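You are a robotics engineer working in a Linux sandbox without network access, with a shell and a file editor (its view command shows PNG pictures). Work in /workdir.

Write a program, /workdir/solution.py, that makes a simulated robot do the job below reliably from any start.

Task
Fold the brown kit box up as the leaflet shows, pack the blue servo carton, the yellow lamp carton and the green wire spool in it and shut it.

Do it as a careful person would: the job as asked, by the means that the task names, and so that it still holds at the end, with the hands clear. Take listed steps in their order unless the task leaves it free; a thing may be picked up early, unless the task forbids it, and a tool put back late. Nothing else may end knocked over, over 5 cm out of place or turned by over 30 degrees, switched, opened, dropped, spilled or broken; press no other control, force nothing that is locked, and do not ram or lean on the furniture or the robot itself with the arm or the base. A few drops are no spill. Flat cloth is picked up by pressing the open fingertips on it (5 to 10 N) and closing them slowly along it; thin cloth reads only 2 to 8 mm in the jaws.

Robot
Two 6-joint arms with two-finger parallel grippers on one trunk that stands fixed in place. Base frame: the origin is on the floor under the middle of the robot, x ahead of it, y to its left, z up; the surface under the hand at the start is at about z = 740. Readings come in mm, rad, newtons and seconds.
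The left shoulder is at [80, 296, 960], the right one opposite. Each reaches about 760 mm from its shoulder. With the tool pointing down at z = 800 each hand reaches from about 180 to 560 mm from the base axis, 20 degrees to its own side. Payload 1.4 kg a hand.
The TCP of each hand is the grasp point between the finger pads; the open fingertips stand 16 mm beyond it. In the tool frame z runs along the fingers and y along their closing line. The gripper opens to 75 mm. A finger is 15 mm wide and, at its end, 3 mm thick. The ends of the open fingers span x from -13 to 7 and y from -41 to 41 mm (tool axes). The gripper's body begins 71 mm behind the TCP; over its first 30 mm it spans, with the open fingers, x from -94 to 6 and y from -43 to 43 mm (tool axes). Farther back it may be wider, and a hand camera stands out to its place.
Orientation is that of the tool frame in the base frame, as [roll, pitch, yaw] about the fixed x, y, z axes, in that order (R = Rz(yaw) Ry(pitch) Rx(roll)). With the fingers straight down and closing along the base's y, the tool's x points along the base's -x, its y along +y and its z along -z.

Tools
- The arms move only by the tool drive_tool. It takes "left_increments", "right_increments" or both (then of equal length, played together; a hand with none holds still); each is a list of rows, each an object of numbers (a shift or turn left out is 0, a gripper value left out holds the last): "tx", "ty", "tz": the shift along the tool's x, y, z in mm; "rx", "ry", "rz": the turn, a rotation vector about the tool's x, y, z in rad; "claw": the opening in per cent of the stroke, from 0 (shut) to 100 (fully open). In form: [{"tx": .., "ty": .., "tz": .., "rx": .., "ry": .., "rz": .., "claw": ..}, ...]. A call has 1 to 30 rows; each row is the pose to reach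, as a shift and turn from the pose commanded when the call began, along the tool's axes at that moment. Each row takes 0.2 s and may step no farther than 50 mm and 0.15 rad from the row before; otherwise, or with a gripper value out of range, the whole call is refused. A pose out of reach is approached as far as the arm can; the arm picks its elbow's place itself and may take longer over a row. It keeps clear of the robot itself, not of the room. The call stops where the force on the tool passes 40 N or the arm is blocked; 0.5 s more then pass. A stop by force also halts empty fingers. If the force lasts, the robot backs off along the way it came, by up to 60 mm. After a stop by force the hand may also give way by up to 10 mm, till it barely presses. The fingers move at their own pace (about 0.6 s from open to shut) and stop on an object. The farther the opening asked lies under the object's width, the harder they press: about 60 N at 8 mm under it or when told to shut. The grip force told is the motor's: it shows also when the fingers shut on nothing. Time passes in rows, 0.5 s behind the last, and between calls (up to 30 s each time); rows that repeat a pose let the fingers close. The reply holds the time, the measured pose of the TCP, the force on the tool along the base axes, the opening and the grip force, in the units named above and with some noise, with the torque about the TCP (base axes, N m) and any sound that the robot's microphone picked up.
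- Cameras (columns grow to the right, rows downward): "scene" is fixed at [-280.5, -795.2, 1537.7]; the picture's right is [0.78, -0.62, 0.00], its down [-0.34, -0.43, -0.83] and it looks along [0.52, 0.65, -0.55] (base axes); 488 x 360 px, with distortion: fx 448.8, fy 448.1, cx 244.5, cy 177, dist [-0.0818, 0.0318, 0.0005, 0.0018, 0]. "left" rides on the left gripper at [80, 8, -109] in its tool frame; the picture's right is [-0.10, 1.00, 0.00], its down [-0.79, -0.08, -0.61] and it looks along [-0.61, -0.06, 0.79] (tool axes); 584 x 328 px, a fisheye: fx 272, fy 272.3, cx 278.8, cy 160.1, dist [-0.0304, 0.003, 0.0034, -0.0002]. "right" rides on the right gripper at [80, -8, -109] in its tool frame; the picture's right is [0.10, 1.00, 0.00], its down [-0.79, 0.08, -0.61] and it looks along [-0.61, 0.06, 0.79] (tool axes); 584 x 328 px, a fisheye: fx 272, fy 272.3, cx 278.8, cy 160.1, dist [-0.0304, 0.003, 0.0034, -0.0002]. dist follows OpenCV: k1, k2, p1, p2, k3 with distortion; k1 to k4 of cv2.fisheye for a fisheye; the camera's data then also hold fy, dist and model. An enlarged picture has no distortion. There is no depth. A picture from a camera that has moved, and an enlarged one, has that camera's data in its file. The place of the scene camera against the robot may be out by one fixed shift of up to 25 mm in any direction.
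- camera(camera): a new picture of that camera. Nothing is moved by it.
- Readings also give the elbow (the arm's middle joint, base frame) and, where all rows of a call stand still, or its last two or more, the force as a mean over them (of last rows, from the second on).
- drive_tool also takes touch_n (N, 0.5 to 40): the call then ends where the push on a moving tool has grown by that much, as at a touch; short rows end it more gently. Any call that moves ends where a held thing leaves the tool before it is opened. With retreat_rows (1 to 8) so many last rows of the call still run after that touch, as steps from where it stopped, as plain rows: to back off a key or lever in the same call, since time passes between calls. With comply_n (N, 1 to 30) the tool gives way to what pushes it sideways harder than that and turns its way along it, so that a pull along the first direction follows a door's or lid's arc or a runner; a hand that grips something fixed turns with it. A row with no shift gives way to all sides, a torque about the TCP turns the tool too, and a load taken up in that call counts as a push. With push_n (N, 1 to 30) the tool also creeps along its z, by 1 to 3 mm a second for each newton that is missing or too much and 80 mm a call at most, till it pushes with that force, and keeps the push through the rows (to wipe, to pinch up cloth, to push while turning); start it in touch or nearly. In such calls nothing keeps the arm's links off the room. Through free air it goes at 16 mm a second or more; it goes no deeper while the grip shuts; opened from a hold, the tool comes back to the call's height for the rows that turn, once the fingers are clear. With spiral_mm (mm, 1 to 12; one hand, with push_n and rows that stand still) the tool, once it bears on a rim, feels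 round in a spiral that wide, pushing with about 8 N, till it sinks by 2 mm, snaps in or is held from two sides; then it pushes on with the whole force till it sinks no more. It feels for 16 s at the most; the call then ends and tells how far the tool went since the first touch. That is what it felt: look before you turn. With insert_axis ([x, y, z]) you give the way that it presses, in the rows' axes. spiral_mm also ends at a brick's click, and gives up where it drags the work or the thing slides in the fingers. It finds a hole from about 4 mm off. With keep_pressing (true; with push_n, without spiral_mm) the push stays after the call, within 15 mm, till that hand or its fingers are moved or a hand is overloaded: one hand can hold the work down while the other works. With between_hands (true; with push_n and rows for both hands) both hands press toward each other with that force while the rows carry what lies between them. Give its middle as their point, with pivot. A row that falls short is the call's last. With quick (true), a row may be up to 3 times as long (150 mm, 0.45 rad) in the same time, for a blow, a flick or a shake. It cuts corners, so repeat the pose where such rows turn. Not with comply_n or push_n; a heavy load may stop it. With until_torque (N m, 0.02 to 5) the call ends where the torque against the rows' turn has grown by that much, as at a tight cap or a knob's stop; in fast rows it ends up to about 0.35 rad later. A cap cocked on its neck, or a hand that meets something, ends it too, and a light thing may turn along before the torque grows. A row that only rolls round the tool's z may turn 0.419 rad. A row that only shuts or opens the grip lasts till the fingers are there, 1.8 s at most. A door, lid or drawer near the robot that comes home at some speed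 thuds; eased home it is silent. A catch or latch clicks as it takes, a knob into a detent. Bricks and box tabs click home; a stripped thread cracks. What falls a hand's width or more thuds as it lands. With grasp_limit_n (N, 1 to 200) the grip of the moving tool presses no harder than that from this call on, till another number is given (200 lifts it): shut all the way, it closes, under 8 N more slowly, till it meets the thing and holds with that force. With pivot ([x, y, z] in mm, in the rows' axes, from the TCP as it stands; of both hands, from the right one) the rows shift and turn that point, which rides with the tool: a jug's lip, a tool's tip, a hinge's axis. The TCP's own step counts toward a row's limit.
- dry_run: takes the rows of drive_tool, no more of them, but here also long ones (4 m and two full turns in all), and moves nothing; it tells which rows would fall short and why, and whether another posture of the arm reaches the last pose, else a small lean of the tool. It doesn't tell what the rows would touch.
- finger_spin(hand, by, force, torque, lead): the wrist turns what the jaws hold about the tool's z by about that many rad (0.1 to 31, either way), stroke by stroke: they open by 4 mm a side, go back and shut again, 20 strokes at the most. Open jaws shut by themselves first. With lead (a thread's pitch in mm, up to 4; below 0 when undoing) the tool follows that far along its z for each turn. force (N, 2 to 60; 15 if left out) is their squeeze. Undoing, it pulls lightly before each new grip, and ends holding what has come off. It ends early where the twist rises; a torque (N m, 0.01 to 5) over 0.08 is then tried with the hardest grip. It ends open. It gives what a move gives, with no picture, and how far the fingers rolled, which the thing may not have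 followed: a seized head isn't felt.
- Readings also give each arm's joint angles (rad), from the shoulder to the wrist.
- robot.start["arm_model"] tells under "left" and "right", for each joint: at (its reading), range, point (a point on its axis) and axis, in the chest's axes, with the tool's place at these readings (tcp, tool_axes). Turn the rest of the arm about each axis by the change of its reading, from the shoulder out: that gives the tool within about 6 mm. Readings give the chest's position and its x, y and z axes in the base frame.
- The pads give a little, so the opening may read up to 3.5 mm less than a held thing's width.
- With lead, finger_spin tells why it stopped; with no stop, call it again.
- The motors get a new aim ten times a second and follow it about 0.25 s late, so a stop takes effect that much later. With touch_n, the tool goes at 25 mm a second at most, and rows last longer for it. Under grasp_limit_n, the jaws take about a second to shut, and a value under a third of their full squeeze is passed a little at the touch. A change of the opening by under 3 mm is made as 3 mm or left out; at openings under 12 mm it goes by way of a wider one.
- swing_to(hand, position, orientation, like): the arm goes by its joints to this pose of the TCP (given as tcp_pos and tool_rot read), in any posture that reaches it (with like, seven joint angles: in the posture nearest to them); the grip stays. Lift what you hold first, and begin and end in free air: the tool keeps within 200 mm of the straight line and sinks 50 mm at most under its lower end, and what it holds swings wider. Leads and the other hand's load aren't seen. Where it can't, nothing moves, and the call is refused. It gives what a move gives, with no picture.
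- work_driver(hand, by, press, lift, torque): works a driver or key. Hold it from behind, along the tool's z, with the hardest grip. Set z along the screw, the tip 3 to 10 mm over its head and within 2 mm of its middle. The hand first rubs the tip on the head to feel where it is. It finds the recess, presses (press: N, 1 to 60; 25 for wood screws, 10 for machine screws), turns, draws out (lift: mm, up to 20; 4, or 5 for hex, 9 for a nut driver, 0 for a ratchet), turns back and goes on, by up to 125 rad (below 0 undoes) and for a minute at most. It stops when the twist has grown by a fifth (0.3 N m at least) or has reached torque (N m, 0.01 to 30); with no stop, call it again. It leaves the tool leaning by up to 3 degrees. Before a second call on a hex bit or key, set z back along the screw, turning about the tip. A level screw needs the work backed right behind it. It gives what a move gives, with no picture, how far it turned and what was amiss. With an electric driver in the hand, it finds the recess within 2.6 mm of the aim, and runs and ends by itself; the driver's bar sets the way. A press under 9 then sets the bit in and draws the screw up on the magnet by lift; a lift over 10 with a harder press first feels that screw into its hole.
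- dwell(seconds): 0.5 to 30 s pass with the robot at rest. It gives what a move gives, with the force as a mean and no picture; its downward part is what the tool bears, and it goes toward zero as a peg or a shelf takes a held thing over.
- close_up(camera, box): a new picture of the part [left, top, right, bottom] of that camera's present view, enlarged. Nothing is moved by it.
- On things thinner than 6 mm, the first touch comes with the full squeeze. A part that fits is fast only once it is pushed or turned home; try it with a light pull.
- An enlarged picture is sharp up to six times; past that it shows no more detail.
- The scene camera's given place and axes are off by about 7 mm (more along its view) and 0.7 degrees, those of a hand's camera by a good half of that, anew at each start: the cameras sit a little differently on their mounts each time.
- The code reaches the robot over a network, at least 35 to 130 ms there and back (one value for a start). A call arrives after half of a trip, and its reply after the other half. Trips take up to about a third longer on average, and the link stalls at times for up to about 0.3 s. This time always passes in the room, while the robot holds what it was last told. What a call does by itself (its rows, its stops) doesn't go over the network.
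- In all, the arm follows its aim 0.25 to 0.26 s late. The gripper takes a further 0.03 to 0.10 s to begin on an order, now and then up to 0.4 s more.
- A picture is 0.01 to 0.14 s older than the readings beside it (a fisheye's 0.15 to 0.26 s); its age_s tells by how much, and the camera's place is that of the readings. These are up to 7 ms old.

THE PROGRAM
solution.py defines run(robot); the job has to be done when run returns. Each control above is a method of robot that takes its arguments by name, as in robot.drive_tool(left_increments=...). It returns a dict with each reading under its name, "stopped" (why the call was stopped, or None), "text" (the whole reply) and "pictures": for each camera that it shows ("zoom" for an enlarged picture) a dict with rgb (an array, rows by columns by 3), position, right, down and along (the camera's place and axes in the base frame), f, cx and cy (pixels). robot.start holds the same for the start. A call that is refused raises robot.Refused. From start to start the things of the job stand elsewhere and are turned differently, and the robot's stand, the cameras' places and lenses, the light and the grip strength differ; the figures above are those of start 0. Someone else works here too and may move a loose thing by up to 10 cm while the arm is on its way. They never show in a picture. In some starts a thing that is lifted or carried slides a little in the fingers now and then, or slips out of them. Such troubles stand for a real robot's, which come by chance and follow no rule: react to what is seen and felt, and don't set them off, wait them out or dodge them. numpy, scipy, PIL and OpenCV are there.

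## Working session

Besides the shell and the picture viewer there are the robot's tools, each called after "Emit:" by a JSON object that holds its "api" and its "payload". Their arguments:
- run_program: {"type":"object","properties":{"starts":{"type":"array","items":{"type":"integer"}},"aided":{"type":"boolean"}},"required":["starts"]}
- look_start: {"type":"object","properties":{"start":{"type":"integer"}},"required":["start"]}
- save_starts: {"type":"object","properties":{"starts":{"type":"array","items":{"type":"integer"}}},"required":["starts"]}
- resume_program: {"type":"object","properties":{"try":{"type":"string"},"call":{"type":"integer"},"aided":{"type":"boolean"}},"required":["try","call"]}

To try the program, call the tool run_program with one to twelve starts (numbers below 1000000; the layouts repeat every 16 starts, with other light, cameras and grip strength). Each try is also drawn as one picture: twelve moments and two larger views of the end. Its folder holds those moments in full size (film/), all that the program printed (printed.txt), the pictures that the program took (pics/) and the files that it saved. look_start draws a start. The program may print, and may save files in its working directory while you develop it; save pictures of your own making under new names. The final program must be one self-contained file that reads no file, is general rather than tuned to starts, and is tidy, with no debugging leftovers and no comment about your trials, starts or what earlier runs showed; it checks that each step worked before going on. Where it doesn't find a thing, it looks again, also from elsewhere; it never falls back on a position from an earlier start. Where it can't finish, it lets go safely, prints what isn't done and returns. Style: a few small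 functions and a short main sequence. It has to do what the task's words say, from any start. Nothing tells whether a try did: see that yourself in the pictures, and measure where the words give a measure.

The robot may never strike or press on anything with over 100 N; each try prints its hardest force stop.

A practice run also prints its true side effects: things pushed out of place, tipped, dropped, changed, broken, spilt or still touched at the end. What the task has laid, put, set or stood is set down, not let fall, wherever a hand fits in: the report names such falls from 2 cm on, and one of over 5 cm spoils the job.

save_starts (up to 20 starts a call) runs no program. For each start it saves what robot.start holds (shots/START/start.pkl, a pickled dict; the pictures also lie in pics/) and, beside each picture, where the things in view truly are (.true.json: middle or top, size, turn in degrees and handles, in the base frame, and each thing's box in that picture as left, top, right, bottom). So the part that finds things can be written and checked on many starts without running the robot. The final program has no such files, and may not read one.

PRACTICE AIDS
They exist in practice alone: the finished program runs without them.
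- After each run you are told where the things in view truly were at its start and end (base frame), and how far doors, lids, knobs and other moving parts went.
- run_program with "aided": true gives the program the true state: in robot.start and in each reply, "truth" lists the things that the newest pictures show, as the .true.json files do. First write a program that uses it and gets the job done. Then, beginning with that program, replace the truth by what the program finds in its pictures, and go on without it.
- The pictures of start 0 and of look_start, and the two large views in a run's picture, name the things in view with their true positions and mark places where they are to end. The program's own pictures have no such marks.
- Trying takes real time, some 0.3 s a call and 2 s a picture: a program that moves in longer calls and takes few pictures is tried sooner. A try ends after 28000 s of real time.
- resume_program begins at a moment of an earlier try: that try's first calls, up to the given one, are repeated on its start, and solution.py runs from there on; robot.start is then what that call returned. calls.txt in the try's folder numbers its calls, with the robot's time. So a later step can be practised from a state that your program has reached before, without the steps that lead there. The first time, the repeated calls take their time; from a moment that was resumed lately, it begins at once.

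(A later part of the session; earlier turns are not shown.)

```bash
cd /workdir/dev; cat p7_lid.py p8_pack.py p9_main.py x_common.py x24.py sim.py fake.py
```

```text
# ---------------------------------------------------------------- the lid

BACK = ("back wall", "lid", "lid flap")


def raise_lid(rig):
    """Slip the shut fingers under the flap and push the lid and the back wall up."""
    print('RAISE LID')
    along, tilt, lean, side = grid((-30, 0, 30), (46, 52, 58), np.arange(-40, 41, 5), (1, -1))
    turns = rot(X, -tilt) @ rot(Y, lean) @ rot(Z, 90 + 90 * side) @ DOWN
    tips = np.c_[low_corner(turns), 0 * side, 0 * side + TIP_Z]

    def stages_for(box):
        stages = []
        for wall, lid, spot, under, force in ((0, 0, 212, -10, 0), (0, 0, 184, -7.5, 0), (5, 3, 172, 2, 0.3), (10, 14, 160, 4, 0.5), (12, 30, 135, 4, 0.7),
                                              (12, 43, 90, 4, 0.7), (12, 52, 45, 4, 0.7), (14, 52, 8, 4, 1), (32, 40, 6, 4, 3), (52, 34, 6, 4, 4),
                                              (72, 32, 6, 4, 4.5), (91, 32, 6, 4, 6)):
            bent = box.folded({"back wall": wall, "lid": lid})
            tip = apply(inv(box.pose) @ bent.frame("lid"), (spot, 0, -under))
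            poses = box.pose @ frame(tip + np.multiply.outer(along, X), turns) @ frame(-tips)
            stages.append(Stage(bent, poses, 0, force * bent.frame("lid", lid * (spot > 20))[:3, 2]))
        return from_above(stages)

    work = Work(stages_for, ["table", *BACK], abs(lean) / 80 + abs(along) / 150 + abs(tilt - 55) / 40)
    hand, stages, _ = take_places(rig, work, holding(rig, (-50, -55), (50, 0)), STATIONS["back wall"])
    bend(hand, stages, 3)
    rig.reply = rig.robot.dwell(seconds=6)
    trace(hand, 'held')
    leave(hand, frame(rig.box.pose[:3, :3] @ (0, 130, 10)) @ hand.goal)
    review(hand, {"back wall": 43, "lid": 23})


def lowering():
    """The work of the hand behind the lid: one finger pushes it over near its hinge, the other comes to rest on the back wall."""
    along, lean, side = grid((-30, 0, 30), np.arange(-30, 31, 5), (1, -1))

    def stages_for(box):
        wall, lid, stages = box.angles["back wall"], box.angles["lid"], []
        for angles, off, tilt, width, force in (((wall, lid), 45, 58, 10, 0), ((wall, lid), 12, 58, 10, 0), ((wall / 2 + 45, lid + 8), 0, 55, 20, 1.5),
                                                ((90, lid + 16), 0, 50, 36, 3.5), ((90, lid / 2 + 36), 0, 47, 38, 4.5),
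                                                ((90, 52), 0, 45, 38, 5), ((90, 62), 0, 45, 38, 5.5)):
            bent = box.folded(dict(zip(BACK, angles)))
            turns = rot(X, -tilt) @ rot(Y, lean) @ rot(Z, 90 + 90 * side) @ DOWN
            tips = np.c_[low_corner(turns), side * (width / 2 + 1.5), 0 * side + TIP_Z]
            tip = apply(inv(box.pose) @ bent.frame("lid"), (30, 0, -CARD / 2)) + off * Y
            poses = box.pose @ frame(tip + np.multiply.outer(along, X), turns) @ frame(-tips)
            stages.append(Stage(bent, poses, width, force * bent.frame("lid")[:3, 2]))
        return stages

    return Work(stages_for, BACK, abs(lean) / 60 + abs(along) / 150)


def tucking():
    """The work of the hand in front: it holds the front wall down, straddles the flap's crease, leads the flap in and presses the lid."""
    along, lean, side = grid((-30, 0, 30), np.arange(-35, 36, 5), (1, -1))

    def stages_for(box):
        flap = box.angles["lid flap"]

        def stage(state, tip, tilt, width, force=(0, 0, 0)):
            turns = rot(X, tilt) @ rot(Y, lean) @ rot(Z, 90 + 90 * side) @ DOWN
            tips = np.c_[low_corner(turns), -side * (width / 2 + 1), 0 * side + TIP_Z]
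            return Stage(state, box.pose @ frame(np.add(tip, np.multiply.outer(along, X)), turns) @ frame(-tips), width, box.pose[:3, :3] @ force)

        def straddle(lid, angle, loose=0, tilt=None, down=1):
            bent = box.folded(dict(zip(BACK, (90, lid, angle))))
            panels = [inv(box.pose) @ bent.frame(name) for name in BACK[1:]]
            top, front = apply(panels[0], (131, 0, -CARD / 2)), apply(panels[1], (24, 0, -CARD / 2))
            _, y, z = top - front
            force = -0.11 * (angle - flap) * panels[0][:3, 0] * (tilt is None) - down * Z
            return stage(bent, top, np.degrees(np.arctan2(z, y)) if tilt is None else tilt, np.hypot(y, z) + loose, force)

        closing, tucked, shut = (box.folded(dict(zip(BACK, angles))) for angles in ((90, 50), (90, 80, 95), (90, 90, 90)))
        return [stage(box, (0, -78, 121), 30, 0), stage(closing, (0, -78, 53), 30, 0, HOLD), stage(closing, (0, -110, 75), 30, 0),
                stage(closing, (0, -100, 170), 15, 10), stage(closing, (0, -10, 175), 5, 46), straddle(52, flap, 4, 5, 0), straddle(62, flap, 2, 5),
                straddle(65, flap + 14), straddle(67, flap / 2 + 60), straddle(69, 105), straddle(74, 105), straddle(80, 104),
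                stage(tucked, (0, -70, 112), 30, 36), stage(tucked, (0, -50, 95), 10, 0), stage(tucked, (0, -50, 70), 10, 0, -2 * Z),
                stage(shut, (0, -50, 51), 10, 0, -3 * Z)]

    return Work(stages_for, [*FRONT, "lid", "lid flap"], abs(lean) / 70 + abs(along) / 150)


def shut_lid(rig):
    """Push the lid over till its wings are inside, tuck the flap in and press the lid home."""
    print('SHUT')
    hand, stages, tuck = take_places(rig, lowering(), tucking(), STATIONS["lid"])
    helper, behind = hand.other, rig.box.pose[:3, :3] @ (0, -2, -5)
    bend(hand, stages, 3)
    helper.drive(helper.plan(helper.goal) + [row for stage in tuck[:3] for row in helper.plan(stage.pose, stage.width)])
    bend(helper, tuck[3:-4], 4, behind, 1)
    bend(helper, tuck[-4:], 8, behind, 1)
    rig.reply = rig.robot.dwell(seconds=4)
    trace(helper, 'pressed')
    hand.move(hand.goal, hand.goal @ frame(-60 * Z))
    helper.move(helper.goal, frame(70 * Z) @ helper.goal)
    rig.box = rig.box.folded({"back wall": 89, "lid flap": 88})
    review(helper, {"lid": 91})


# ---------------------------------------------------------------- the items

SLOTS = {"blue servo carton": (-38, 26), "yellow lamp carton": (38, 22), "green wire spool": (0, -30)}


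def footprint(name):
    length, width, _ = ITEMS[name]
    return coloured_rims(name) * (1 / 0.83 if "spool" in name else 1, 1 / 0.83 if "spool" in name else 1, 1)


def leeway(rig, name, poses):
    """How far an item at these poses keeps from the box's walls and from where its wings and its flap come down."""
    x, y, _ = np.moveaxis(apply(inv(rig.box.pose) @ poses, footprint(name)), -1, 0)
    return np.minimum(83 - abs(x), np.minimum(y + 66, 77 - y)).min(-1)


def packed(rig, name):
    return name in ITEMS and leeway(rig, name, rig.things[name].pose) > 0


def look_for(hand, name):
    """Find an item from where the hand is, or else from elsewhere; True if the hand could stay."""
    rig, views = hand.rig, [hand.view()]
    log_view(hand, views[0], None)
    note_item(rig, name, seek(rig, name, lambda views: find_item(rig, name, views[-1:]), views))
    return len(views) == 1


def grasps(rig, name):
    """Tool poses in an item's frame as the open jaws come to it and once they have squared it up, the turn that it makes, and the cost."""
    carton = "carton" in name
    skew, tilt, lean = rig.random.uniform(-1, 1, (3, 6000)) * [[32 if carton else 180], [46], [14 if carton else 6]]
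    middle = frame(np.outer(10 + abs(tilt) / 15 + abs(lean) / 3, Z))
    square = frame(rotation=rot(Y, tilt) @ rot(Z, rig.random.choice((0, 180), len(tilt))) @ DOWN) @ frame((1, 0, -10))
    return middle @ frame(rotation=rot(Z, skew) @ rot(X, lean)) @ square, middle @ square, skew, abs(tilt) / 60 + abs(lean) / 25 + carton * abs(skew) / 40


def best_transfer(hand, name, spots, judge):
    """The merit, the grasp and the poses along the table by which a hand best takes an item to one of the spots."""
    rig, start, width = hand.rig, hand.rig.things[name].pose, ITEMS[name][1]
    taken, held, skew, cost = grasps(rig, name)
    picks = [Stage(rig.box, frame(height * Z) @ start @ taken, min(width + 26, 72)) for height in (70, 0)]
    found, ease = hand.shortlist(picks, [name, "table", "base"], cost)
    if not len(found):
        return -np.inf, hand, None, None
    k = rig.random.integers(len(found), size=len(spots))
    n, turn = found[k], rig.random.uniform(-150, 150, len(spots))
    first = np.c_[np.tile(start[:2, 3], (len(n), 1)), yaw_of(start) + skew[n]]
    way = level(*np.moveaxis(np.linspace(first, np.c_[spots, first[:, 2] + turn], 7), -1, 0), start[2, 3])
    others = [block for other, block in rig.things.items() if other in ITEMS and other != name]
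    crowded = (12 - distances(others, apply(way[-1], footprint(name))).min((-1, -2))).clip(0)
    cost = judge(way[-1]) + cost[n] + 1 - ease[k] + abs(turn) / 500 + np.where(crowded < 7, crowded / 10, np.inf)
    n, way, cost = n[cost < np.inf], way[:, cost < np.inf], cost[cost < np.inf]
    stages = [Stage(rig.box, frame(62 * Z) @ poses @ held[n], width) for poses in way] + [Stage(rig.box, way[-1] @ held[n], width + 14)]
    found, ease = hand.shortlist(stages, [name, "table", "base"], cost)
    return (ease[0] - cost[found[0]], hand, taken[n[found[0]]], way[:, found[0]] @ held[n[found[0]]]) if len(found) else (-np.inf, hand, None, None)


def transfer(rig, name, spots, judge):
    """Pick an item up, carry it low and set it down at one of the spots; the judge gives their cost. False if no hand can."""
    merit, hand, grasp, way = max((best_transfer(hand, name, spots, judge) for hand in rig.hands), key=lambda option: option[0])
    print('TRANSFER', name, round(merit, 2), hand.side, grasp is not None and (grasp[:3, 2].round(2).tolist(), where(way[-1])))
    if grasp is None:
        return False
    planned, width = rig.things[name].pose, ITEMS[name][1]
    hand.other.park()
    hand.travel(frame(70 * Z) @ planned @ grasp, 75)
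    stayed, seen = look_for(hand, name), rig.things[name].pose
    shift, turn = (seen - planned)[:3, 3], ((yaw_of(seen) - yaw_of(planned) + 90) % 180 - 90) * ("carton" in name)
    if not stayed or norm(shift) > 15 or abs(turn) > 12:
        return True
    grasp = frame(shift) @ planned @ level(0, 0, turn) @ grasp
    hand.drive(hand.plan(frame(40 * Z) @ grasp, min(width + 26, 72)) + hand.plan(grasp, step=10))
    hand.drive(linger(hand.plan(grasp, 0), 7), 20)
    trace(hand, f'grasped {TRUE.get(name)}')
    lifts = np.where(minimum_filter1d(hand.clearance(frame(28 * Z) @ way, width, rig.box, [name, "table"]), 3) > 40, 28, 62)
    if abs(hand.opening() - width) > 7 or not hand.move(frame(lifts[0] * Z) @ grasp, *frame(np.outer(lifts, Z)) @ way, grip=20):
        hand.let_go()
        look_for(hand, name)
        return True
    hand.drive(hand.plan(frame(12 * Z) @ way[-1]) + linger(hand.plan(way[-1], step=5), 1), 20)
    trace(hand, f'set {TRUE.get(name)}')
    note_item(rig, name, level(*way[-1, :2, 3], yaw_of(way[-1] @ inv(way[0]) @ planned), planned[2, 3]))
    hand.drive(linger(hand.plan(way[-1], width + 14), 2) + hand.plan(frame(75 * Z) @ way[-1]) + hand.plan(hand.goal, 75))
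    look_for(hand, name)
    return True


def set_on_table(rig, name, cost_of):
    """Set an item down on a free spot of the table."""
    def judge(poses):
        points = poses[:, :3, 3]
        blocks = [block for other, block in {**rig.things, **rig.box.blocks()}.items() if other not in (name, "table")]
        free = np.minimum(distances(blocks, points + 10 * Z).min(-1), rig.inland(points) + 15)
        return np.where(free > 65, cost_of(points[:, :2]) + (100 - free).clip(0) / 100, np.inf)

    if not transfer(rig, name, rig.random.uniform((220, -450), (650, 450), (6000, 2)), judge):
        raise Trouble(f"the {name} is out of reach")


def put_aside(rig, name, station):
    set_on_table(rig, name, lambda spots: (380 - np.minimum(norm(spots - station[:2], axis=1), norm(spots - rig.box.pose[:2, 3], axis=1))).clip(0) / 100)


def pack(rig, name):
    """Put an item into its corner of the box; one that lies too far off for that is first fetched nearer."""
    def judge(poses):
        room = leeway(rig, name, poses)
        return np.where(room > 6, (12 - room).clip(0) / 15 + norm(poses[:, :2, 3] - slot[:2], axis=1) / 100, np.inf)

    slot = apply(rig.box.pose, (*SLOTS[name], 0))
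    if not transfer(rig, name, slot[:2] + rig.random.normal(0, 14, (5000, 2)), judge):
        set_on_table(rig, name, lambda spots: abs(np.min([norm(spots - hand.chain.base, axis=1) for hand in rig.hands], 0) - 400) / 100)


# ---------------------------------------------------------------- the job

EARS = ("left back ear", "right front ear", "right back ear", "left front ear")


def until(rig, goal, done, move, tries):
    """Repeat a move till the goal is seen to be reached; after a trouble, let go and look at the box afresh."""
    troubles = 0
    for _ in range(tries):
        if done():
            return
        try:
            move()
        except (Trouble, rig.robot.Refused) as trouble:
            troubles += 1
            print('TROUBLE', trouble)
            if troubles > 3:
                raise Trouble(f"{goal} ({trouble})") from trouble
            for hand in rig.hands:
                hand.let_go()
            rig.doubt = {name: max(doubt, 8) for name, doubt in rig.doubt.items()}
            inspect(rig.hands[troubles % 2])
    if not done():
        raise Trouble(goal)


def fold(rig, name, least, move, *how, tries=5):
    """Repeat a move till a crease stays folded by the least angle."""
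    until(rig, f"folding the {name}", lambda: rig.box.angles[name] >= least, lambda: move(rig, *how), tries)


def fold_sides(rig):
    for name in sorted(SIDES, key=lambda name: -ease_of_turning(rig, name)):
        fold(rig, name, RAISED + 1, pry, name, tries=8)
        fold(rig, name, 45, turn_up, name)
        fold(rig, name, 80, push_side, name, 147)
    mark(rig, 'sides')
    for name in EARS:
        fold(rig, name, 85 if "back" in name else 80, push_ear, name)
    mark(rig, 'ears')


def fold_front(rig):
    def folded(*names):
        return sum(rig.box.angles[name] for name in names)

    for name in SIDES:
        fold(rig, name, 82, push_side, name, 95)
    until(rig, "lifting the inner wall", lambda: folded(*FRONT) > 23, lambda: pry(rig, "inner wall"), 8)
    mark(rig, 'pried')
    until(rig, "locking the front wall", lambda: folded(*FRONT) > 250, lambda: roll_front(rig), 5)
    mark(rig, 'front')


def fold_lid(rig):
    until(rig, "lifting the lid flap", lambda: sum(rig.box.angles[name] for name in BACK) > 26, lambda: pry(rig, "lid flap"), 8)
    fold(rig, "back wall", 33, raise_lid)
    mark(rig, 'raised')
    for name in ("right lid wing", "left lid wing"):
        fold(rig, name, 81, twist, name, 156)
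    fold(rig, "lid flap", 50, twist, "lid flap", 115)
    mark(rig, 'wings')


def fill(rig):
    arrange(rig, lowering(), tucking(), STATIONS["lid"])
    for name in ITEMS:
        until(rig, f"packing the {name}", lambda: packed(rig, name), lambda: pack(rig, name), 7)
    mark(rig, 'packed')


def shut(rig):
    fold(rig, "lid", 82, shut_lid)

import pickle, time, os
np.set_printoptions(precision=1,suppress=True,linewidth=200)
LOG=[]; TRUE={}; TRACE=[]
def truth(rig):
    r=rig.reply
    for t in r.get('truth',[]):
        n=t['name'][14:] or 'base'
        if t['name'].startswith('brown kit box') and n in PANELS:
            if 'moves' in t: TRUE[n]=t['now']
            if n=='base': TRUE['pose']=frame([t['centre'][0],t['centre'][1],740],rot(Z,t['yaw']))
        elif t['name'] in ITEMS and 'centre' in t: TRUE[t['name']]=(t['centre'],t['yaw'],t['tilt'])
    if 'pose' not in TRUE: return rig.box
    b=Box(TRUE['pose'],{k:v for k,v in TRUE.items() if k in PANELS})
    pts=[(apply(inv(b.pose)@b.frame(n),(BOUNDS[n][0]+BOUNDS[n][1])/2),t['centre']) for t in r.get('truth',[]) for n in [t['name'][14:]] if t['name'].startswith('brown kit box') and n in ('lid','lid flap','inner wall','front wall','back wall') and 'centre' in t]
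    num=den=0
    for p,c in pts:
        d=apply(inv(b.pose),c); num+=p[0]*d[1]-p[1]*d[0]; den+=p[:2]@p[:2]
    b.pose=b.pose@frame(rotation=rot(Z,np.degrees(num/(den+100**2))))
    return b
SHORT={''.join(w[0] for w in k.split()):k for k in PANELS}
def show(b): return ' '.join(f'{s}{b.angles[k]:.0f}' for s,k in SHORT.items() if abs(b.angles[k])>2.5)
def where(T): return '(%.0f,%.0f,%.0f)'%(*T[:2,3],yaw_of(T)%360)
def rig_axes(h): return h.rig.box.pose[:3,:3]
def differ(a,b,least=2.5): return ' '.join(f'{s}{a.angles[k]:.0f}' for s,k in SHORT.items() if abs(a.angles[k]-b.angles[k])>least)
def trace(h,tag):
    r=h.rig.reply
    if 'truth' in r: print('     .',tag,f"w{h.opening():.0f}"*(h.opening()>1),(r['stopped'] or '')[:30],differ(truth(h.rig),h.rig.box))
def log_view(hand,view,fit):
    rig=hand.rig; t=truth(rig); pic=dict(view.picture); pic['rgb']=cv2.imencode('.jpg',pic['rgb'],[1,97])[1]
    LOG.append(dict(side=hand.side,pic=pic,pose=hand.pose(),reading=hand.reading(),mount=hand.mount,grey=hand.grey,true=(t.pose,t.angles),prior=(rig.box.pose,rig.box.angles),doubt=dict(rig.doubt),clock=rig.reply['clock'],
        fit=fit and (fit.box.pose,fit.box.angles,fit.camera),balls=[h.chain.balls(h.pose(),h.opening()) for h in rig.hands]))
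    bad=fit and fit.misses>1.5*fit.matches+4
    if fit: print(f'    see{len(LOG)-1} {hand.side[0]} t{rig.reply["clock"]:.0f} {sum(fit.matches)}/{sum(fit.misses)}',where(fit.box.pose),differ(fit.box,rig.box),'| true',where(t.pose),differ(t,fit.box,3.5),'| amiss'*any(bad),*[s for s,b in zip(SHORT,bad) if b])
    else: print(f'    see{len(LOG)-1} nothing')
def save_state(rig,name='state.pkl'):
    d={k:v for k,v in rig.__dict__.items() if k not in('robot','hands','box','reply')}; d['things']={k:tuple(v) for k,v in rig.things.items()}
    pickle.dump(([{k:v for k,v in h.__dict__.items() if k not in('rig','chain','nominal')} for h in rig.hands],(rig.box.pose,rig.box.angles),[h.chain.__dict__ for h in rig.hands],d,TRUE),open(name,'wb'))
def mark(rig,tag):
    rig.reply=rig.robot.dwell(seconds=.55); save_state(rig,tag+'.pkl'); print('MARK',tag,round(rig.reply['clock'],1),where(rig.box.pose),show(rig.box))
def load_state(robot,path):
    ds,B,cs,d,T=pickle.load(open('/workdir/runs/'+path,'rb')); rig=Rig.__new__(Rig); rig.robot=robot; rig.hands=[]
    rig.reply=robot.dwell(seconds=.5)
    for e,c in zip(ds,cs):
        h=Hand.__new__(Hand); h.__dict__.update(e); h.rig=rig; h.chain=Chain.__new__(Chain); h.chain.__dict__.update(c); h.nominal=copy(h.chain); h.nominal.offsets=np.zeros(6); h.nominal.stand=np.eye(4); rig.hands.append(h)
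    rig.__dict__.update(d); TRUE.update(T); rig.box=Box(*B); rig.things={k:Block(*v) for k,v in rig.things.items()}
    RIG[:]=[rig]; return rig
RIG=[]
def new_rig(robot):
    RIG[:]=[Rig(robot)]; return RIG[0]
def run(robot):
    try: main(Spy(robot))
    except Trouble as e: print('TROUBLE',e)
    finally:
        pickle.dump(LOG,open('log.pkl','wb'))
        if RIG: mark(RIG[0],'end')
class Spy:
    """prints what the robot says beyond its readings"""
    def __init__(s,robot): s.r=robot; s.start=robot.start; s.Refused=robot.Refused
    def __getattr__(s,name):
        f=getattr(s.r,name)
        def g(**k):
            r=f(**k)
            if name in('drive_tool','swing_to'):
                odd=[l for l in r['text'].split('\n') if l.strip() and not l.startswith(('clock','left_','right_','chest','truth','stops so far')) and 'joints allow' not in l]
                if odd: print('  SAYS',r['clock'],' | '.join(odd)[:200])
            return r
        return g
_out=open('dev.txt','w',buffering=1) if '/workdir/dev' not in os.getcwd() else None
_print=print
def print(*a,**k): _print(*a,**k,file=_out)
def main(robot):
    rig=new_rig(robot); survey(rig); print('edge',where(rig.edge)); mark(rig,'surveyed')
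    for step in (fold_sides,fold_front,fold_lid,fill,shut): step(rig)
    for hand in rig.hands: hand.park()
    print('DONE',show(truth(rig)))
"""kinematic dry run of the whole job on a layout"""
from top import *
import time,traceback
LEAF[4]=level(429,-334,215,740); LEAF[13]=level(296,-399,213,740)
def setup(i):
    rig=world(i); rig.edge=LEAF[i]@level(0,-388,90) if i!=13 else level(237,0,312,740); rig.robot.r['text']='click'
    for h in rig.hands: h.mount=h.mount
    return rig
def observe(hand): hand.rig.doubt=dict.fromkeys(CREASES,1.); return True
S.observe=observe; S.inspect=lambda h,*n:observe(h); S.look_for=lambda h,n:True; S.mark=lambda rig,tag:OUT.append(f'MARK {tag} t{rig.robot.t:.0f} cpu{time.process_time()-T0[0]:.0f}'); S.trace=lambda *a:None
op=Hand.opening
def opening(h):
    w=op(h)
    if w<1 and hasattr(h,'goal'):
        for n in ITEMS:
            if n in h.rig.things and norm(h.rig.things[n].pose[:3,3]-h.goal[:3,3])<35: return ITEMS[n][1]
    return w
Hand.opening=opening
OUT=[]; T0=[0]
S.print=lambda *a,**k:OUT.append(' '.join(map(str,a)))
def brief():
    s=''
    for l in OUT:
        w=l.split()
        if w[0] in('PRY','PUSH','TURN','ROLL','RAISE','TWIST','SHUT'): s+=' '+w[0][:2]+''.join(x[0] for x in w[1:] if not x.isdigit())
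        elif w[0]=='plan': s+=':'+('X' if w[2]=='-inf' else '%.1f%s'%(float(w[2]),w[3][0]))+('' if w[-1]=='None' else '>'+str([int(v) for v in eval(l.split('way ')[1])[-1]]).replace(' ',''))
        elif w[0]=='SLIDE': s+='~'
        elif w[0]=='TRANSFER': s+=f' T{w[1][0]}{w[4]}'
        elif w[0] in('TROUBLE','FAIL'): s+=' !'+l[:70]+'!'
        elif w[0]=='MARK' and w[1]=='end': s+=' '+l
    return s
if __name__=='__main__':
  for i in map(int,sys.argv[1:]):
    OUT.clear(); T0[0]=time.process_time(); rig=setup(i); ims=[]
    try:
        for step in (fold_sides,fold_front,fold_lid,fill,shut): step(rig); ims.append(drig(rig,i))
    except Trouble as e: OUT.append(f'FAIL {e}')
    except Exception: traceback.print_exc()
    S.mark(rig,'end'); open(f'sim_{i}.txt','w').write('\n'.join(OUT)); print(i,brief(),flush=True); pickle.dump(ims+[drig(rig,i)],open(f'sim_{i}.pkl','wb'))
"""kinematic stand-in for the robot: catches coding errors, refusals and reach problems"""
import sys,pickle,importlib.util,numpy as np
from scipy.spatial.transform import Rotation
spec=importlib.util.spec_from_file_location('sol','/workdir/solution.py'); S=importlib.util.module_from_spec(spec); spec.loader.exec_module(S)
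class Fake:
    class Refused(Exception): pass
    def __init__(s,i=2):
        s.start=pickle.load(open(f'/workdir/shots/{i}/start.pkl','rb')); s.r=dict(s.start); s.r['stopped']=None; s.r['text']=''; s.r.pop('truth',None); s.t=0; s.calls=0
        s.T={h:S.frame(s.r[h+'_tcp_pos'],Rotation.from_euler('xyz',s.r[h+'_tool_rot']).as_matrix()) for h in('left','right')}
        s.chain={h:S.Chain(s.start,h) for h in s.T}
    def rep(s,dt):
        s.t+=dt; s.calls+=1; s.r=dict(s.r,clock=s.t)
        for h,T in s.T.items(): s.r[h+'_tcp_pos']=T[:3,3].tolist(); s.r[h+'_tool_rot']=Rotation.from_matrix(T[:3,:3]).as_euler('xyz').tolist()
        return s.r
    def drive_tool(s,**k):
        for h in s.T:
            rows=k.get(h+'_increments')
            if rows:
                assert 1<=len(rows)<=30; last=np.eye(4); n=len(rows)
                for r in rows:
                    D=S.exp6(np.array([r[a] for a in('tx','ty','tz','rx','ry','rz')])); d=S.log6(np.linalg.inv(last)@D); last=D
                    assert np.linalg.norm(d[:3])<=50 and np.linalg.norm(d[3:])<=.15,d
                    if s.chain[h].solve(s.T[h]@D)[1]<-.02: print('   !!LIMIT',h,s.chain[h].solve(s.T[h]@D))
                s.T[h]=s.T[h]@D; s.r[h+'_gripper_width']=r['claw']*.75
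        return s.rep(.6+.2*n)
    def swing_to(s,hand,position,orientation): s.T[hand]=S.frame(position,Rotation.from_euler('xyz',orientation).as_matrix()); return s.rep(1.5)
    def dwell(s,seconds): return s.rep(seconds+.6)
    def camera(s,camera): return s.rep(.1)
    def close_up(s,camera,box): return {'pictures':{'zoom':s.start['pictures'][camera]}}
```

```bash
cd /workdir/dev; cat p3_box.py p5_see.py
```

```text
# ---------------------------------------------------------------- the box

CARD = 3.0


def strip(*half):
    """A panel that is symmetric about the blank's long axis, from its right half."""
    return [*half, *[(-x, y) for x, y in half[::-1]]]


# Name: parent, a point on the crease, the way from the crease into the flat panel, outline. The box frame lies
# under the middle of the base, with x toward the right side and y toward the lid.
PANELS = {
    "base": (None, (0, 0), (1, 0), strip((91.5, -81.5), (91.5, 81.5))),
    "front wall": ("base", (0, -81.5), (0, -1), strip((92.2, -129.5), (92.2, -81.5))),
    "wall top": ("front wall", (0, -129.5), (0, -1), strip((88.6, -136.4), (89, -129.5))),
    "inner wall": ("wall top", (0, -136.4), (0, -1),
                   strip((33, -182.1), (35, -185.2), (65, -185.2), (67, -182.1), (85.9, -182.1), (88.6, -136.4))),
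    "back wall": ("base", (0, 81.5), (0, 1), strip((91.4, 81.5), (91.4, 130))),
    "lid": ("back wall", (0, 130), (0, 1), strip((87.4, 130), (87.4, 282.8))),
    "lid flap": ("lid", (0, 282.8), (0, 1), strip((82, 282.8), (70.4, 322.7))),
}
for word, s in (("right", 1), ("left", -1)):
    for name, parent, crease, way, outline in (
            ("side", "base", (91.5, 0), (1, 0), [(91.5, -78.4), (139.5, -78.4), (139.5, 78.4), (91.5, 78.4)]),
            ("front ear", word + " side", (116, -78.4), (0, -1),
             [(95.1, -137.8), (127.6, -137.8), (137.6, -117.7), (137.6, -78.4), (95.1, -78.4)]),
            ("back ear", word + " side", (116, 78.4), (0, 1),
             [(94.8, 78.4), (137.5, 78.4), (137.5, 114.1), (127.4, 134.2), (94.8, 134.2)]),
            ("lid wing", "lid", (87.4, 220), (1, 0), [(87.4, 136.1), (95.3, 138.5), (103.7, 144.2), (112.4, 154.4), (120.4, 167.4),
                                                      (126.8, 180.8), (126.8, 260.8), (87.4, 276.2)])):
        PANELS[f"{word} {name}"] = (parent, (s * crease[0], crease[1]), (s * way[0], way[1]), [(s * x, y) for x, y in outline[::s]])


def crease_frame(name):
    """A panel's frame in the flat blank: x from its crease into it, y along the crease, z out of its inner face."""
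    _, point, way, _ = PANELS[name]
    return frame((*point, CARD / 2), np.c_[(*way, 0), np.cross(Z, (*way, 0)), Z])


CREASES = list(PANELS)[1:]
JOINTS = {name: (inv(crease_frame(parent)) if parent else np.eye(4)) @ crease_frame(name) for name, (parent, *_) in PANELS.items()}
OUTLINES = {name: apply(inv(crease_frame(name)), [(x, y, CARD / 2) for x, y in PANELS[name][3]]) for name in PANELS}
BOUNDS = {name: (points.min(0) - CARD / 2 * Z, points.max(0) + CARD / 2 * Z) for name, points in OUTLINES.items()}


class Box:
    """Where the box stands and how far each crease is folded, in degrees."""

    def __init__(self, pose, angles=None):
        self.pose, self.angles = pose, {**dict.fromkeys(PANELS, 0.0), **(angles or {})}

    def folded(self, angles):
        return Box(self.pose, {**self.angles, **angles})

    def at(self, pose):
        return Box(pose, self.angles)

    def changed(self, change):
        """The box shifted along its x and y, turned, and with each crease folded further."""
        return Box(self.pose @ level(*change[:3]),
                   {name: self.angles[name] + more for name, more in zip(CREASES, change[3:])})

    @cached_property
    def frames(self):
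        frames, turns = {None: self.pose}, frame(rotation=rot(-Y, [self.angles[name] for name in PANELS]))
        for (name, (parent, *_)), turn in zip(PANELS.items(), turns):
            frames[name] = frames[parent] @ JOINTS[name] @ turn
        return {name: frames[name] for name in PANELS}

    def frame(self, name, angle=None):
        """A panel's frame in the base frame; with an angle, as if its own crease were folded that far."""
        return self.frames[name] if angle is None else self.frames[name] @ frame(rotation=rot(-Y, angle - self.angles[name]))

    def blocks(self):
        return {name: Block(pose, *BOUNDS[name]) for name, pose in self.frames.items()}


# ---------------------------------------------------------------- views

def table_grey(rgb):
    """The colour cast of a camera, from the bright and dull parts of its picture."""
    pixels = rgb.reshape(-1, 3) + 1.0
    light = pixels.mean(1)
    grey = np.median(pixels[(light > np.median(light)) & (pixels[:, 0] < 1.35 * pixels[:, 2]) & (pixels.max(1) < 248)], 0)
    return grey / grey.mean()


def parts_with(mask, seeds):
    """The connected parts of a mask that hold a seed."""
    _, labels = cv2.connectedComponents(mask.astype(np.uint8))
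    return np.isin(labels, labels[seeds & mask])


SHELF_BALLS = np.c_[(*grid((120, 70, 10), np.arange(-405, 406, 27), 845, 50),)]


class Sight:
    """A camera at a pose, and the part of its picture that the shelf and the balls of the arms leave clear."""

    def __init__(self, picture, camera, arms):
        self.picture, self.camera = picture, camera
        self.clear = np.pad(np.ones(np.subtract(picture["rgb"].shape[:2], 8), np.uint8), 4)
        balls = np.vstack([arms, SHELF_BALLS])
        centres = apply(inv(camera), balls[:, :3])
        far = norm(centres, axis=1)
        circles = np.c_[project(picture, centres), 1.1 * picture["f"] * np.arcsin(np.minimum(balls[:, 3] / far, 1))]
        for x, y, radius in circles[(far > balls[:, 3] + 25) & (centres[:, 2] > 0.15 * far)].round().astype(int).tolist():
            cv2.circle(self.clear, (x, y), radius, 0, -1)

    def pixels(self, points):
        return project(self.picture, apply(inv(self.camera), points))

    def read(self, image, points):
        """The image's values at points in the room; zero where these do not show."""
        local = apply(inv(self.camera), points)
        x, y = np.moveaxis(np.clip(project(self.picture, local) + 0.5, 0, np.subtract(image.shape[::-1], 1)).astype(int), -1, 0)
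        return image[y, x] * self.clear[y, x] * (local[..., 2] > 0.5 * norm(local, axis=-1))

    def shows(self, points):
        return self.read(self.clear, points) > 0


class View(Sight):
    """A picture, sorted by colours."""

    def __init__(self, picture, camera, arms, grey):
        super().__init__(picture, camera, arms)
        red, green, blue = cv2.split(cv2.GaussianBlur((picture["rgb"] / grey).astype(np.float32), (0, 0), 0.7) + 3)
        self.light, self.warmth = (red + green + blue) / 3, red - blue
        warm, lush, lit = np.log(red / blue), np.log(green / red), self.light > 22
        yellowish = lit & (warm > 0.13) & (abs(red - green - 0.2 * self.warmth) < 0.15 * self.warmth + 1)
        self.colours = {"brown": lit & (warm > 0.17) & (lush < -0.24 * warm) & (lush > -0.55 * warm),
                        "yellow": parts_with(yellowish, (warm > 0.9) & (lush > -0.2 * warm)),
                        "blue": lit & (warm < -0.17) & (blue > 1.05 * green),
                        "green": lit & (lush > 0.24) & (green > 1.08 * blue),
                        "white": (self.light > 0.5 * np.percentile(self.light, 88)) & (abs(warm) < 0.17) & (lush < 0.045)}
        self.card = cv2.GaussianBlur(self.colours["brown"] - 1.0 * self.colours["white"], (0, 0), 1.5)


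def search(rig, score, around, spread, count):
    """The pose on the table that scores best, by trials spread about a pose and then ever closer round the best ones."""
    x = rig.random.uniform(-1, 1, (count, 3)) * spread
    for share in 1.5 / count ** (1 / 3) * 0.55 ** np.arange(7):
        best = x[np.argsort(-score(around @ level(*x.T)))[:30]]
        x = np.vstack([best, *(best + rig.random.normal(0, share, (15, *best.shape)) * spread)])
    return around @ level(*best[0])


def locate(rig, views, points, weights, around, spread):
    """Where a thing stands whose points of weight 1 are brown and those of weight -1 white; None if it does not show."""
    def score(poses):
        return sum(view.read(view.card, apply(poses, points)) for view in views) @ weights

    pose = search(rig, score, around, spread, int(np.clip(np.prod(spread) / 2000, 1000, 1.2e6 / len(points))))
    seen = sum(view.shows(apply(pose, points)) for view in views) @ abs(weights)
    return pose if seen > 0.2 * abs(weights).sum() and score(pose) > 0.45 * seen else None


# ---------------------------------------------------------------- seeing the box

def edge_samples():
    """Points along all the panels' outlines: the panel's number, the point and the outline's direction in its frame."""
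    rows = [(k, a + t * (b - a), unit(b - a)) for k, outline in enumerate(OUTLINES.values())
            for a, b in zip(outline, np.roll(outline, -1, 0)) for t in np.arange(3, norm(b - a) - 1, 6) / norm(b - a)]
    return map(np.array, zip(*rows))


def hangs_on(panel, crease):
    return panel is not None and (panel == crease or hangs_on(PANELS[panel][0], crease))


EDGE_PANEL, EDGE_POINT, EDGE_WAY = edge_samples()
HANGS_ON = np.array([[hangs_on(panel, crease) for crease in CREASES] for panel in PANELS])
STENCILS = np.array([cv2.fillPoly(np.zeros((220, 280), np.uint8), [(outline[:, :2] + 110).round().astype(int)], 1)
                     for outline in OUTLINES.values()])
POSE_DOUBT, CAMERA_DOUBT, UNSEEN = (3.0, 3.0, 1.0), (1.0, 1.0, 1.0, 0.3, 0.3, 0.3), 15.0


def surface(box, step):
    """Points spread over all the box's panels, in its own frame."""
    points = []
    for name, stencil in zip(PANELS, STENCILS):
        y, x = step * np.array(np.nonzero(stencil[5::step, 5::step])) - 105
        points.append(apply(inv(box.pose) @ box.frame(name), np.c_[x, y, 0 * x]))
    return np.vstack(points)


def locate_box(rig, views, box, spread):
    points = surface(box, 21)
    return locate(rig, views, points, np.ones(len(points)), box.pose, spread)


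def first_hit(frames, eye, points):
    """The panel that each ray from the eye through the points meets first, or -1, and how far behind its point."""
    local = inv(frames)
    origin, rays = apply(local, eye)[:, None], unit(points - eye) @ np.swapaxes(local[:, :3, :3], 1, 2)
    far = -origin[..., 2] / (rays[..., 2] + 1e-9)
    x, y = np.moveaxis(np.clip(origin[..., :2] + far[..., None] * rays[..., :2] + 110.5, 0, (279, 219)).astype(int), -1, 0)
    far = np.where((far > 0) & (STENCILS[np.arange(len(frames))[:, None], y, x] > 0), far, np.inf)
    return np.where(far.min(0) < np.inf, far.argmin(0), -1), far.min(0) - norm(points - eye, axis=-1)


def visible_edges(sight, box):
    """The box's edges that show: their panels, points, directions across them, a pixel's size there, whether card
    lies behind, and how far they shift with the box's pose, its creases and the camera's pose."""
    frames, eye = np.array([*box.frames.values()]), sight.camera[:3, 3]
    own = frames[EDGE_PANEL]
    points, along = ((own[:, :3, :3] @ v[..., None])[..., 0] for v in (EDGE_POINT, EDGE_WAY))
    normal, ray = own[:, :3, 2], points + own[:, :3, 3] - eye
    outward = np.cross(along, normal)
    points = eye + ray - CARD / 2 * normal * np.sign(dot(normal, ray) * dot(outward, ray))[:, None]
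    across, size = unit(np.cross(along, ray)), norm(ray, axis=1) / sight.picture["f"]
    across *= np.sign(dot(across, outward))[:, None]
    inner, depth = first_hit(frames, eye, points - across * (2.5 * size + CARD / 2 * abs(dot(across, normal)))[:, None])
    outer, behind = first_hit(frames, eye, points + across * (2.5 * size + 1)[:, None])
    contrast = (outer < 0) | (behind * abs(dot(unit(ray), frames[outer, :3, 2])) > 7)
    seen = ((inner == EDGE_PANEL) | (depth > 8)) & contrast & sight.shows(points) & (abs(dot(along, unit(ray))) < 0.93)
    points, across = points[seen], across[seen]

    def turning(pivots, axes):
        return np.radians(np.einsum("npk,pk->np", np.cross(points[:, None] - pivots, across[:, None]), axes))

    shift = np.c_[across @ box.pose[:3, :2], turning(box.pose[None, :3, 3], Z[None]),
                  turning(frames[1:, :3, 3], -frames[1:, :3, 1]) * HANGS_ON[EDGE_PANEL[seen]],
                  -across @ sight.camera[:3, :3], -turning(eye[None], sight.camera[:3, :3].T)]
    return EDGE_PANEL[seen], points, across, size[seen], outer[seen] >= 0, shift


def edge_noise(size, on_card):
    return 0.4 + size * (0.4 + 0.5 * on_card)


def edge_offsets(view, points, across, size, on_card, spread):
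    """How far across from each point the picture shows an edge, or nan; the spread tells how far off it may be."""
    reach = np.ceil(min(30, 2 + 2.5 * np.max(spread / size, initial=0)))
    steps = np.arange(-reach, reach + 0.1, 0.5) * size[:, None]
    pixels = view.pixels(points[:, None] + steps[..., None] * across[:, None])
    light, warmth = sample(view.light, pixels), sample(view.warmth, pixels)
    fall = np.where(on_card[:, None], abs(light[:, :-4] - light[:, 4:]), warmth[:, :-4] - warmth[:, 4:])
    a, b, c, steps = fall[:, :-2], fall[:, 1:-1], fall[:, 2:], steps[:, 3:-3]
    strength = b / (np.minimum(light[:, :-6], light[:, 6:]) + 10) / (1 + on_card[:, None])
    merit = (b >= a) * (b > c) * (strength > 0.055) * np.sqrt(strength.clip(0, 0.25)) * np.exp(-0.5 * (steps / spread[:, None]) ** 2)
    best = np.arange(len(points)), merit.argmax(1)
    offsets = steps[best] + size / 4 * ((a - c) / np.minimum(a - 2 * b + c, -1e-6))[best]
    return np.where(merit[best] > 0.01, offsets, np.nan)


class Fit(NamedTuple):
    """A box fitted to a picture, with the camera's pose, the covariance that is left, and each panel's edge points that match and miss."""
    box: Box
    camera: np.ndarray
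    covariance: np.ndarray
    matches: np.ndarray
    misses: np.ndarray

    @property
    def merit(self):
        return sum(self.matches - 0.6 * self.misses)

    def beats(self, count, ratio):
        return sum(self.matches) > max(count, ratio * sum(self.misses))


def fit_box(view, box, doubt, used=np.ones(len(PANELS), bool), shares=(0.7, 0.45, 0.25, 0.12, 0.06, 0.03, 0)):
    """Fit the box's pose, its creases and the camera's pose to the edges in a view. The doubt tells how far off
    each of them may be, in mm and degrees, and the shares how much of that each round searches."""
    view, camera, x = copy(view), view.camera, 0 * doubt
    for share in shares:
        view.camera, fitted = camera @ exp6(np.r_[x[-6:-3], np.radians(x[-3:])]), box.changed(x[:-6])
        panels, points, across, size, on_card, shift = visible_edges(view, fitted)
        noise, vague = edge_noise(size, on_card), share * norm(shift * doubt, axis=1)
        offsets = edge_offsets(view, points, across, size, on_card, np.hypot(vague, 2 * noise))
        wanted, step = np.nan_to_num(offsets), 0 * x
        for scale in (1, 0.5, 0.3, 0.3):
            weights = (np.isfinite(offsets) & used[panels]) / (np.hypot(noise, scale * vague) ** 2 + (wanted - shift @ step) ** 2) / 3
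            information = shift.T @ (weights[:, None] * shift) + np.diag(doubt ** -2.0)
            step = np.linalg.solve(information, shift.T @ (weights * wanted) - x / doubt ** 2)
        x = x + step
    matched = abs(offsets - shift @ step) < 1.2 * noise
    return Fit(box.changed(x[:-6]), camera @ exp6(np.r_[x[-6:-3], np.radians(x[-3:])]), inv(information),
               *(np.bincount(panels[some], minlength=len(PANELS)) for some in (matched, ~matched)))


def doubts(rig):
    """How far off the box's pose, its creases and a camera's pose may be. While a crease is in doubt, so is the pose."""
    creases = np.maximum([rig.doubt[name] for name in CREASES], 1.0)
    return np.r_[np.array(POSE_DOUBT) * (3 if creases.max() > 10 else 1), creases, CAMERA_DOUBT]


def agreement(view, box):
    """How well the box's edges lie on those of the picture."""
    _, points, across, size, on_card, _ = visible_edges(view, box)
    near = 1.5 * edge_noise(size, on_card)
    return np.where(abs(edge_offsets(view, points, across, size, on_card, near)) < near, 1, -0.6).sum()


def best_fit(view, box, doubt):
    """Fit the box; a crease that may be far off is first left out of it, then tried at all its angles."""
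    view, vague, angles = copy(view), doubt[3:-6] > 10, np.arange(-20, 161, 3.0)
    first = fit_box(view, box, doubt, ~HANGS_ON[:, vague].any(1))
    if not vague.any():
        return first
    view.camera, found = first.camera, first.box
    for name in np.array(CREASES)[vague]:
        scores = [agreement(view, found.folded({name: angle})) - min(abs(angle - box.angles[name]) / 5, 5) for angle in angles]
        found = found.folded({name: angles[np.argmax(scores)]})
    return max(fit_box(view, found, doubt, shares=(0.3, 0.15, 0.07, 0.03, 0)), fit_box(view, box, doubt), key=lambda fit: fit.merit)


def make_out(rig, view):
    """The best fit of the box to a view, where it was or else where it has got to."""
    fit = best_fit(view, rig.box, doubts(rig))
    pose = None if fit.beats(40, 4) else locate_box(rig, [view], rig.box, (120, 120, 40))
    if pose is None:
        return fit
    moved = best_fit(view, rig.box.at(pose), np.r_[9, 9, 3, doubts(rig)[3:]])
    return moved if moved.beats(40, 1.5) and moved.merit > fit.merit + 15 else fit


def doubts_left(rig, fit):
    """How far off each crease may still be after a fit."""
    amiss = (fit.misses > 1.5 * fit.matches + 4)[1:]
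    unproven = (doubts(rig)[3:-6] > 10) & (fit.matches @ HANGS_ON < np.maximum(8, 1.5 * fit.misses @ HANGS_ON))
    return dict(zip(CREASES, np.where(amiss | unproven, UNSEEN, np.sqrt(np.diag(fit.covariance)[3:-6]))))


def observe(hand):
    """Look from where the hand is and correct what is known of the box; True if the view showed it well."""
    rig, view = hand.rig, hand.view()
    fit = make_out(rig, view)
    log_view(hand, view, fit)
    if not fit.beats(40, 1.2):
        return False
    rig.doubt = doubts_left(rig, fit)
    rig.box = fit.box.folded({name: rig.box.angles[name] for name in CREASES if rig.doubt[name] > 10})
    return True


def confirm(hand):
    """Look once more before touching the box, which someone may have moved."""
    planned = hand.rig.box.pose
    observe(hand)
    off = log6(inv(planned) @ hand.rig.box.pose)
    if norm(off[:2]) > 15 or abs(off[5]) > 0.09:
        raise Trouble("the box is not where it was")


def information(sight, box):
    """How much a view would tell of the box's pose, its creases and the camera's pose."""
    *_, size, on_card, shift = visible_edges(sight, box)
    shift = shift / (edge_noise(size, on_card) * (2 + on_card))[:, None]
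    return shift.T @ shift


def viewpoints(hand, targets, near, far, margin):
    """Free poses from which the hand's camera looks at one of the targets, and their joint angles."""
    random, count = hand.rig.random, 1200
    targets = random.choice(targets, count)
    turns = rot(random.normal(size=(count, 3)), random.uniform(0, 35, count)) @ hand.pointing(targets, *random.uniform((-15, -120), (55, 120), (count, 2)).T)[:, :3, :3]
    poses = frame(targets, turns) @ frame(-apply(hand.mount, np.outer(random.uniform(near, far, count), (0, -0.28, 0.96))))
    q, room = hand.chain.solve(poses)
    poses = poses[(room > 0.15) & (q[:, 2] < 2.4)]
    poses = poses[np.minimum(hand.clearance(poses, hand.width, hand.rig.box), gap(hand.chain.balls(poses, hand.width), hand.other.balls()) - 25) > margin]
    return poses, hand.chain.solve(poses)[0]


def inspect(hand, *names):
    """Look at the box from the best places until its pose and the named creases are known well."""
    rig, chosen = hand.rig, [0, 1, 2, *(3 + CREASES.index(name) for name in names)]

    def doubt_left(pose):
        left = np.diag(inv(information(hand.sight(pose), rig.box) + np.diag(doubts(rig) ** -2.0)))
        return left[chosen].sum() ** 0.5

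    for attempt in range(6):
        if attempt:
            hand = hand.other if attempt % 2 == 0 else hand
            hand.other.park()
            rig.doubt.update({name: UNSEEN + 4 * attempt for name in names if rig.doubt[name] > 7})
        targets = [apply(rig.box.frame(name), np.mean(BOUNDS[name], 0)) for name in ("base", *names)]
        poses, q = viewpoints(hand, targets, 190, 340, 25)
        way = abs(q - hand.chain.solve(hand.goal)[0]).max(-1)
        options = [(doubt_left(poses[n]) + 0.4 * way[n], n) for n in np.flatnonzero(way > 0.3 * (attempt > 0))[:50]]
        if options:
            hand.travel(poses[min(options)[1]])
            if observe(hand) and all(rig.doubt[name] < 4.5 + 0.5 * attempt for name in names):
                return
    raise Trouble("the box cannot be made out")


def review(hand, angles):
    """Note the angles that a move should have left, and look how they are."""
    rig = hand.rig
    rig.box, rig.doubt = rig.box.folded(angles), {name: UNSEEN if name in angles else max(rig.doubt[name], 3) for name in CREASES}
    inspect(hand, *angles)
```

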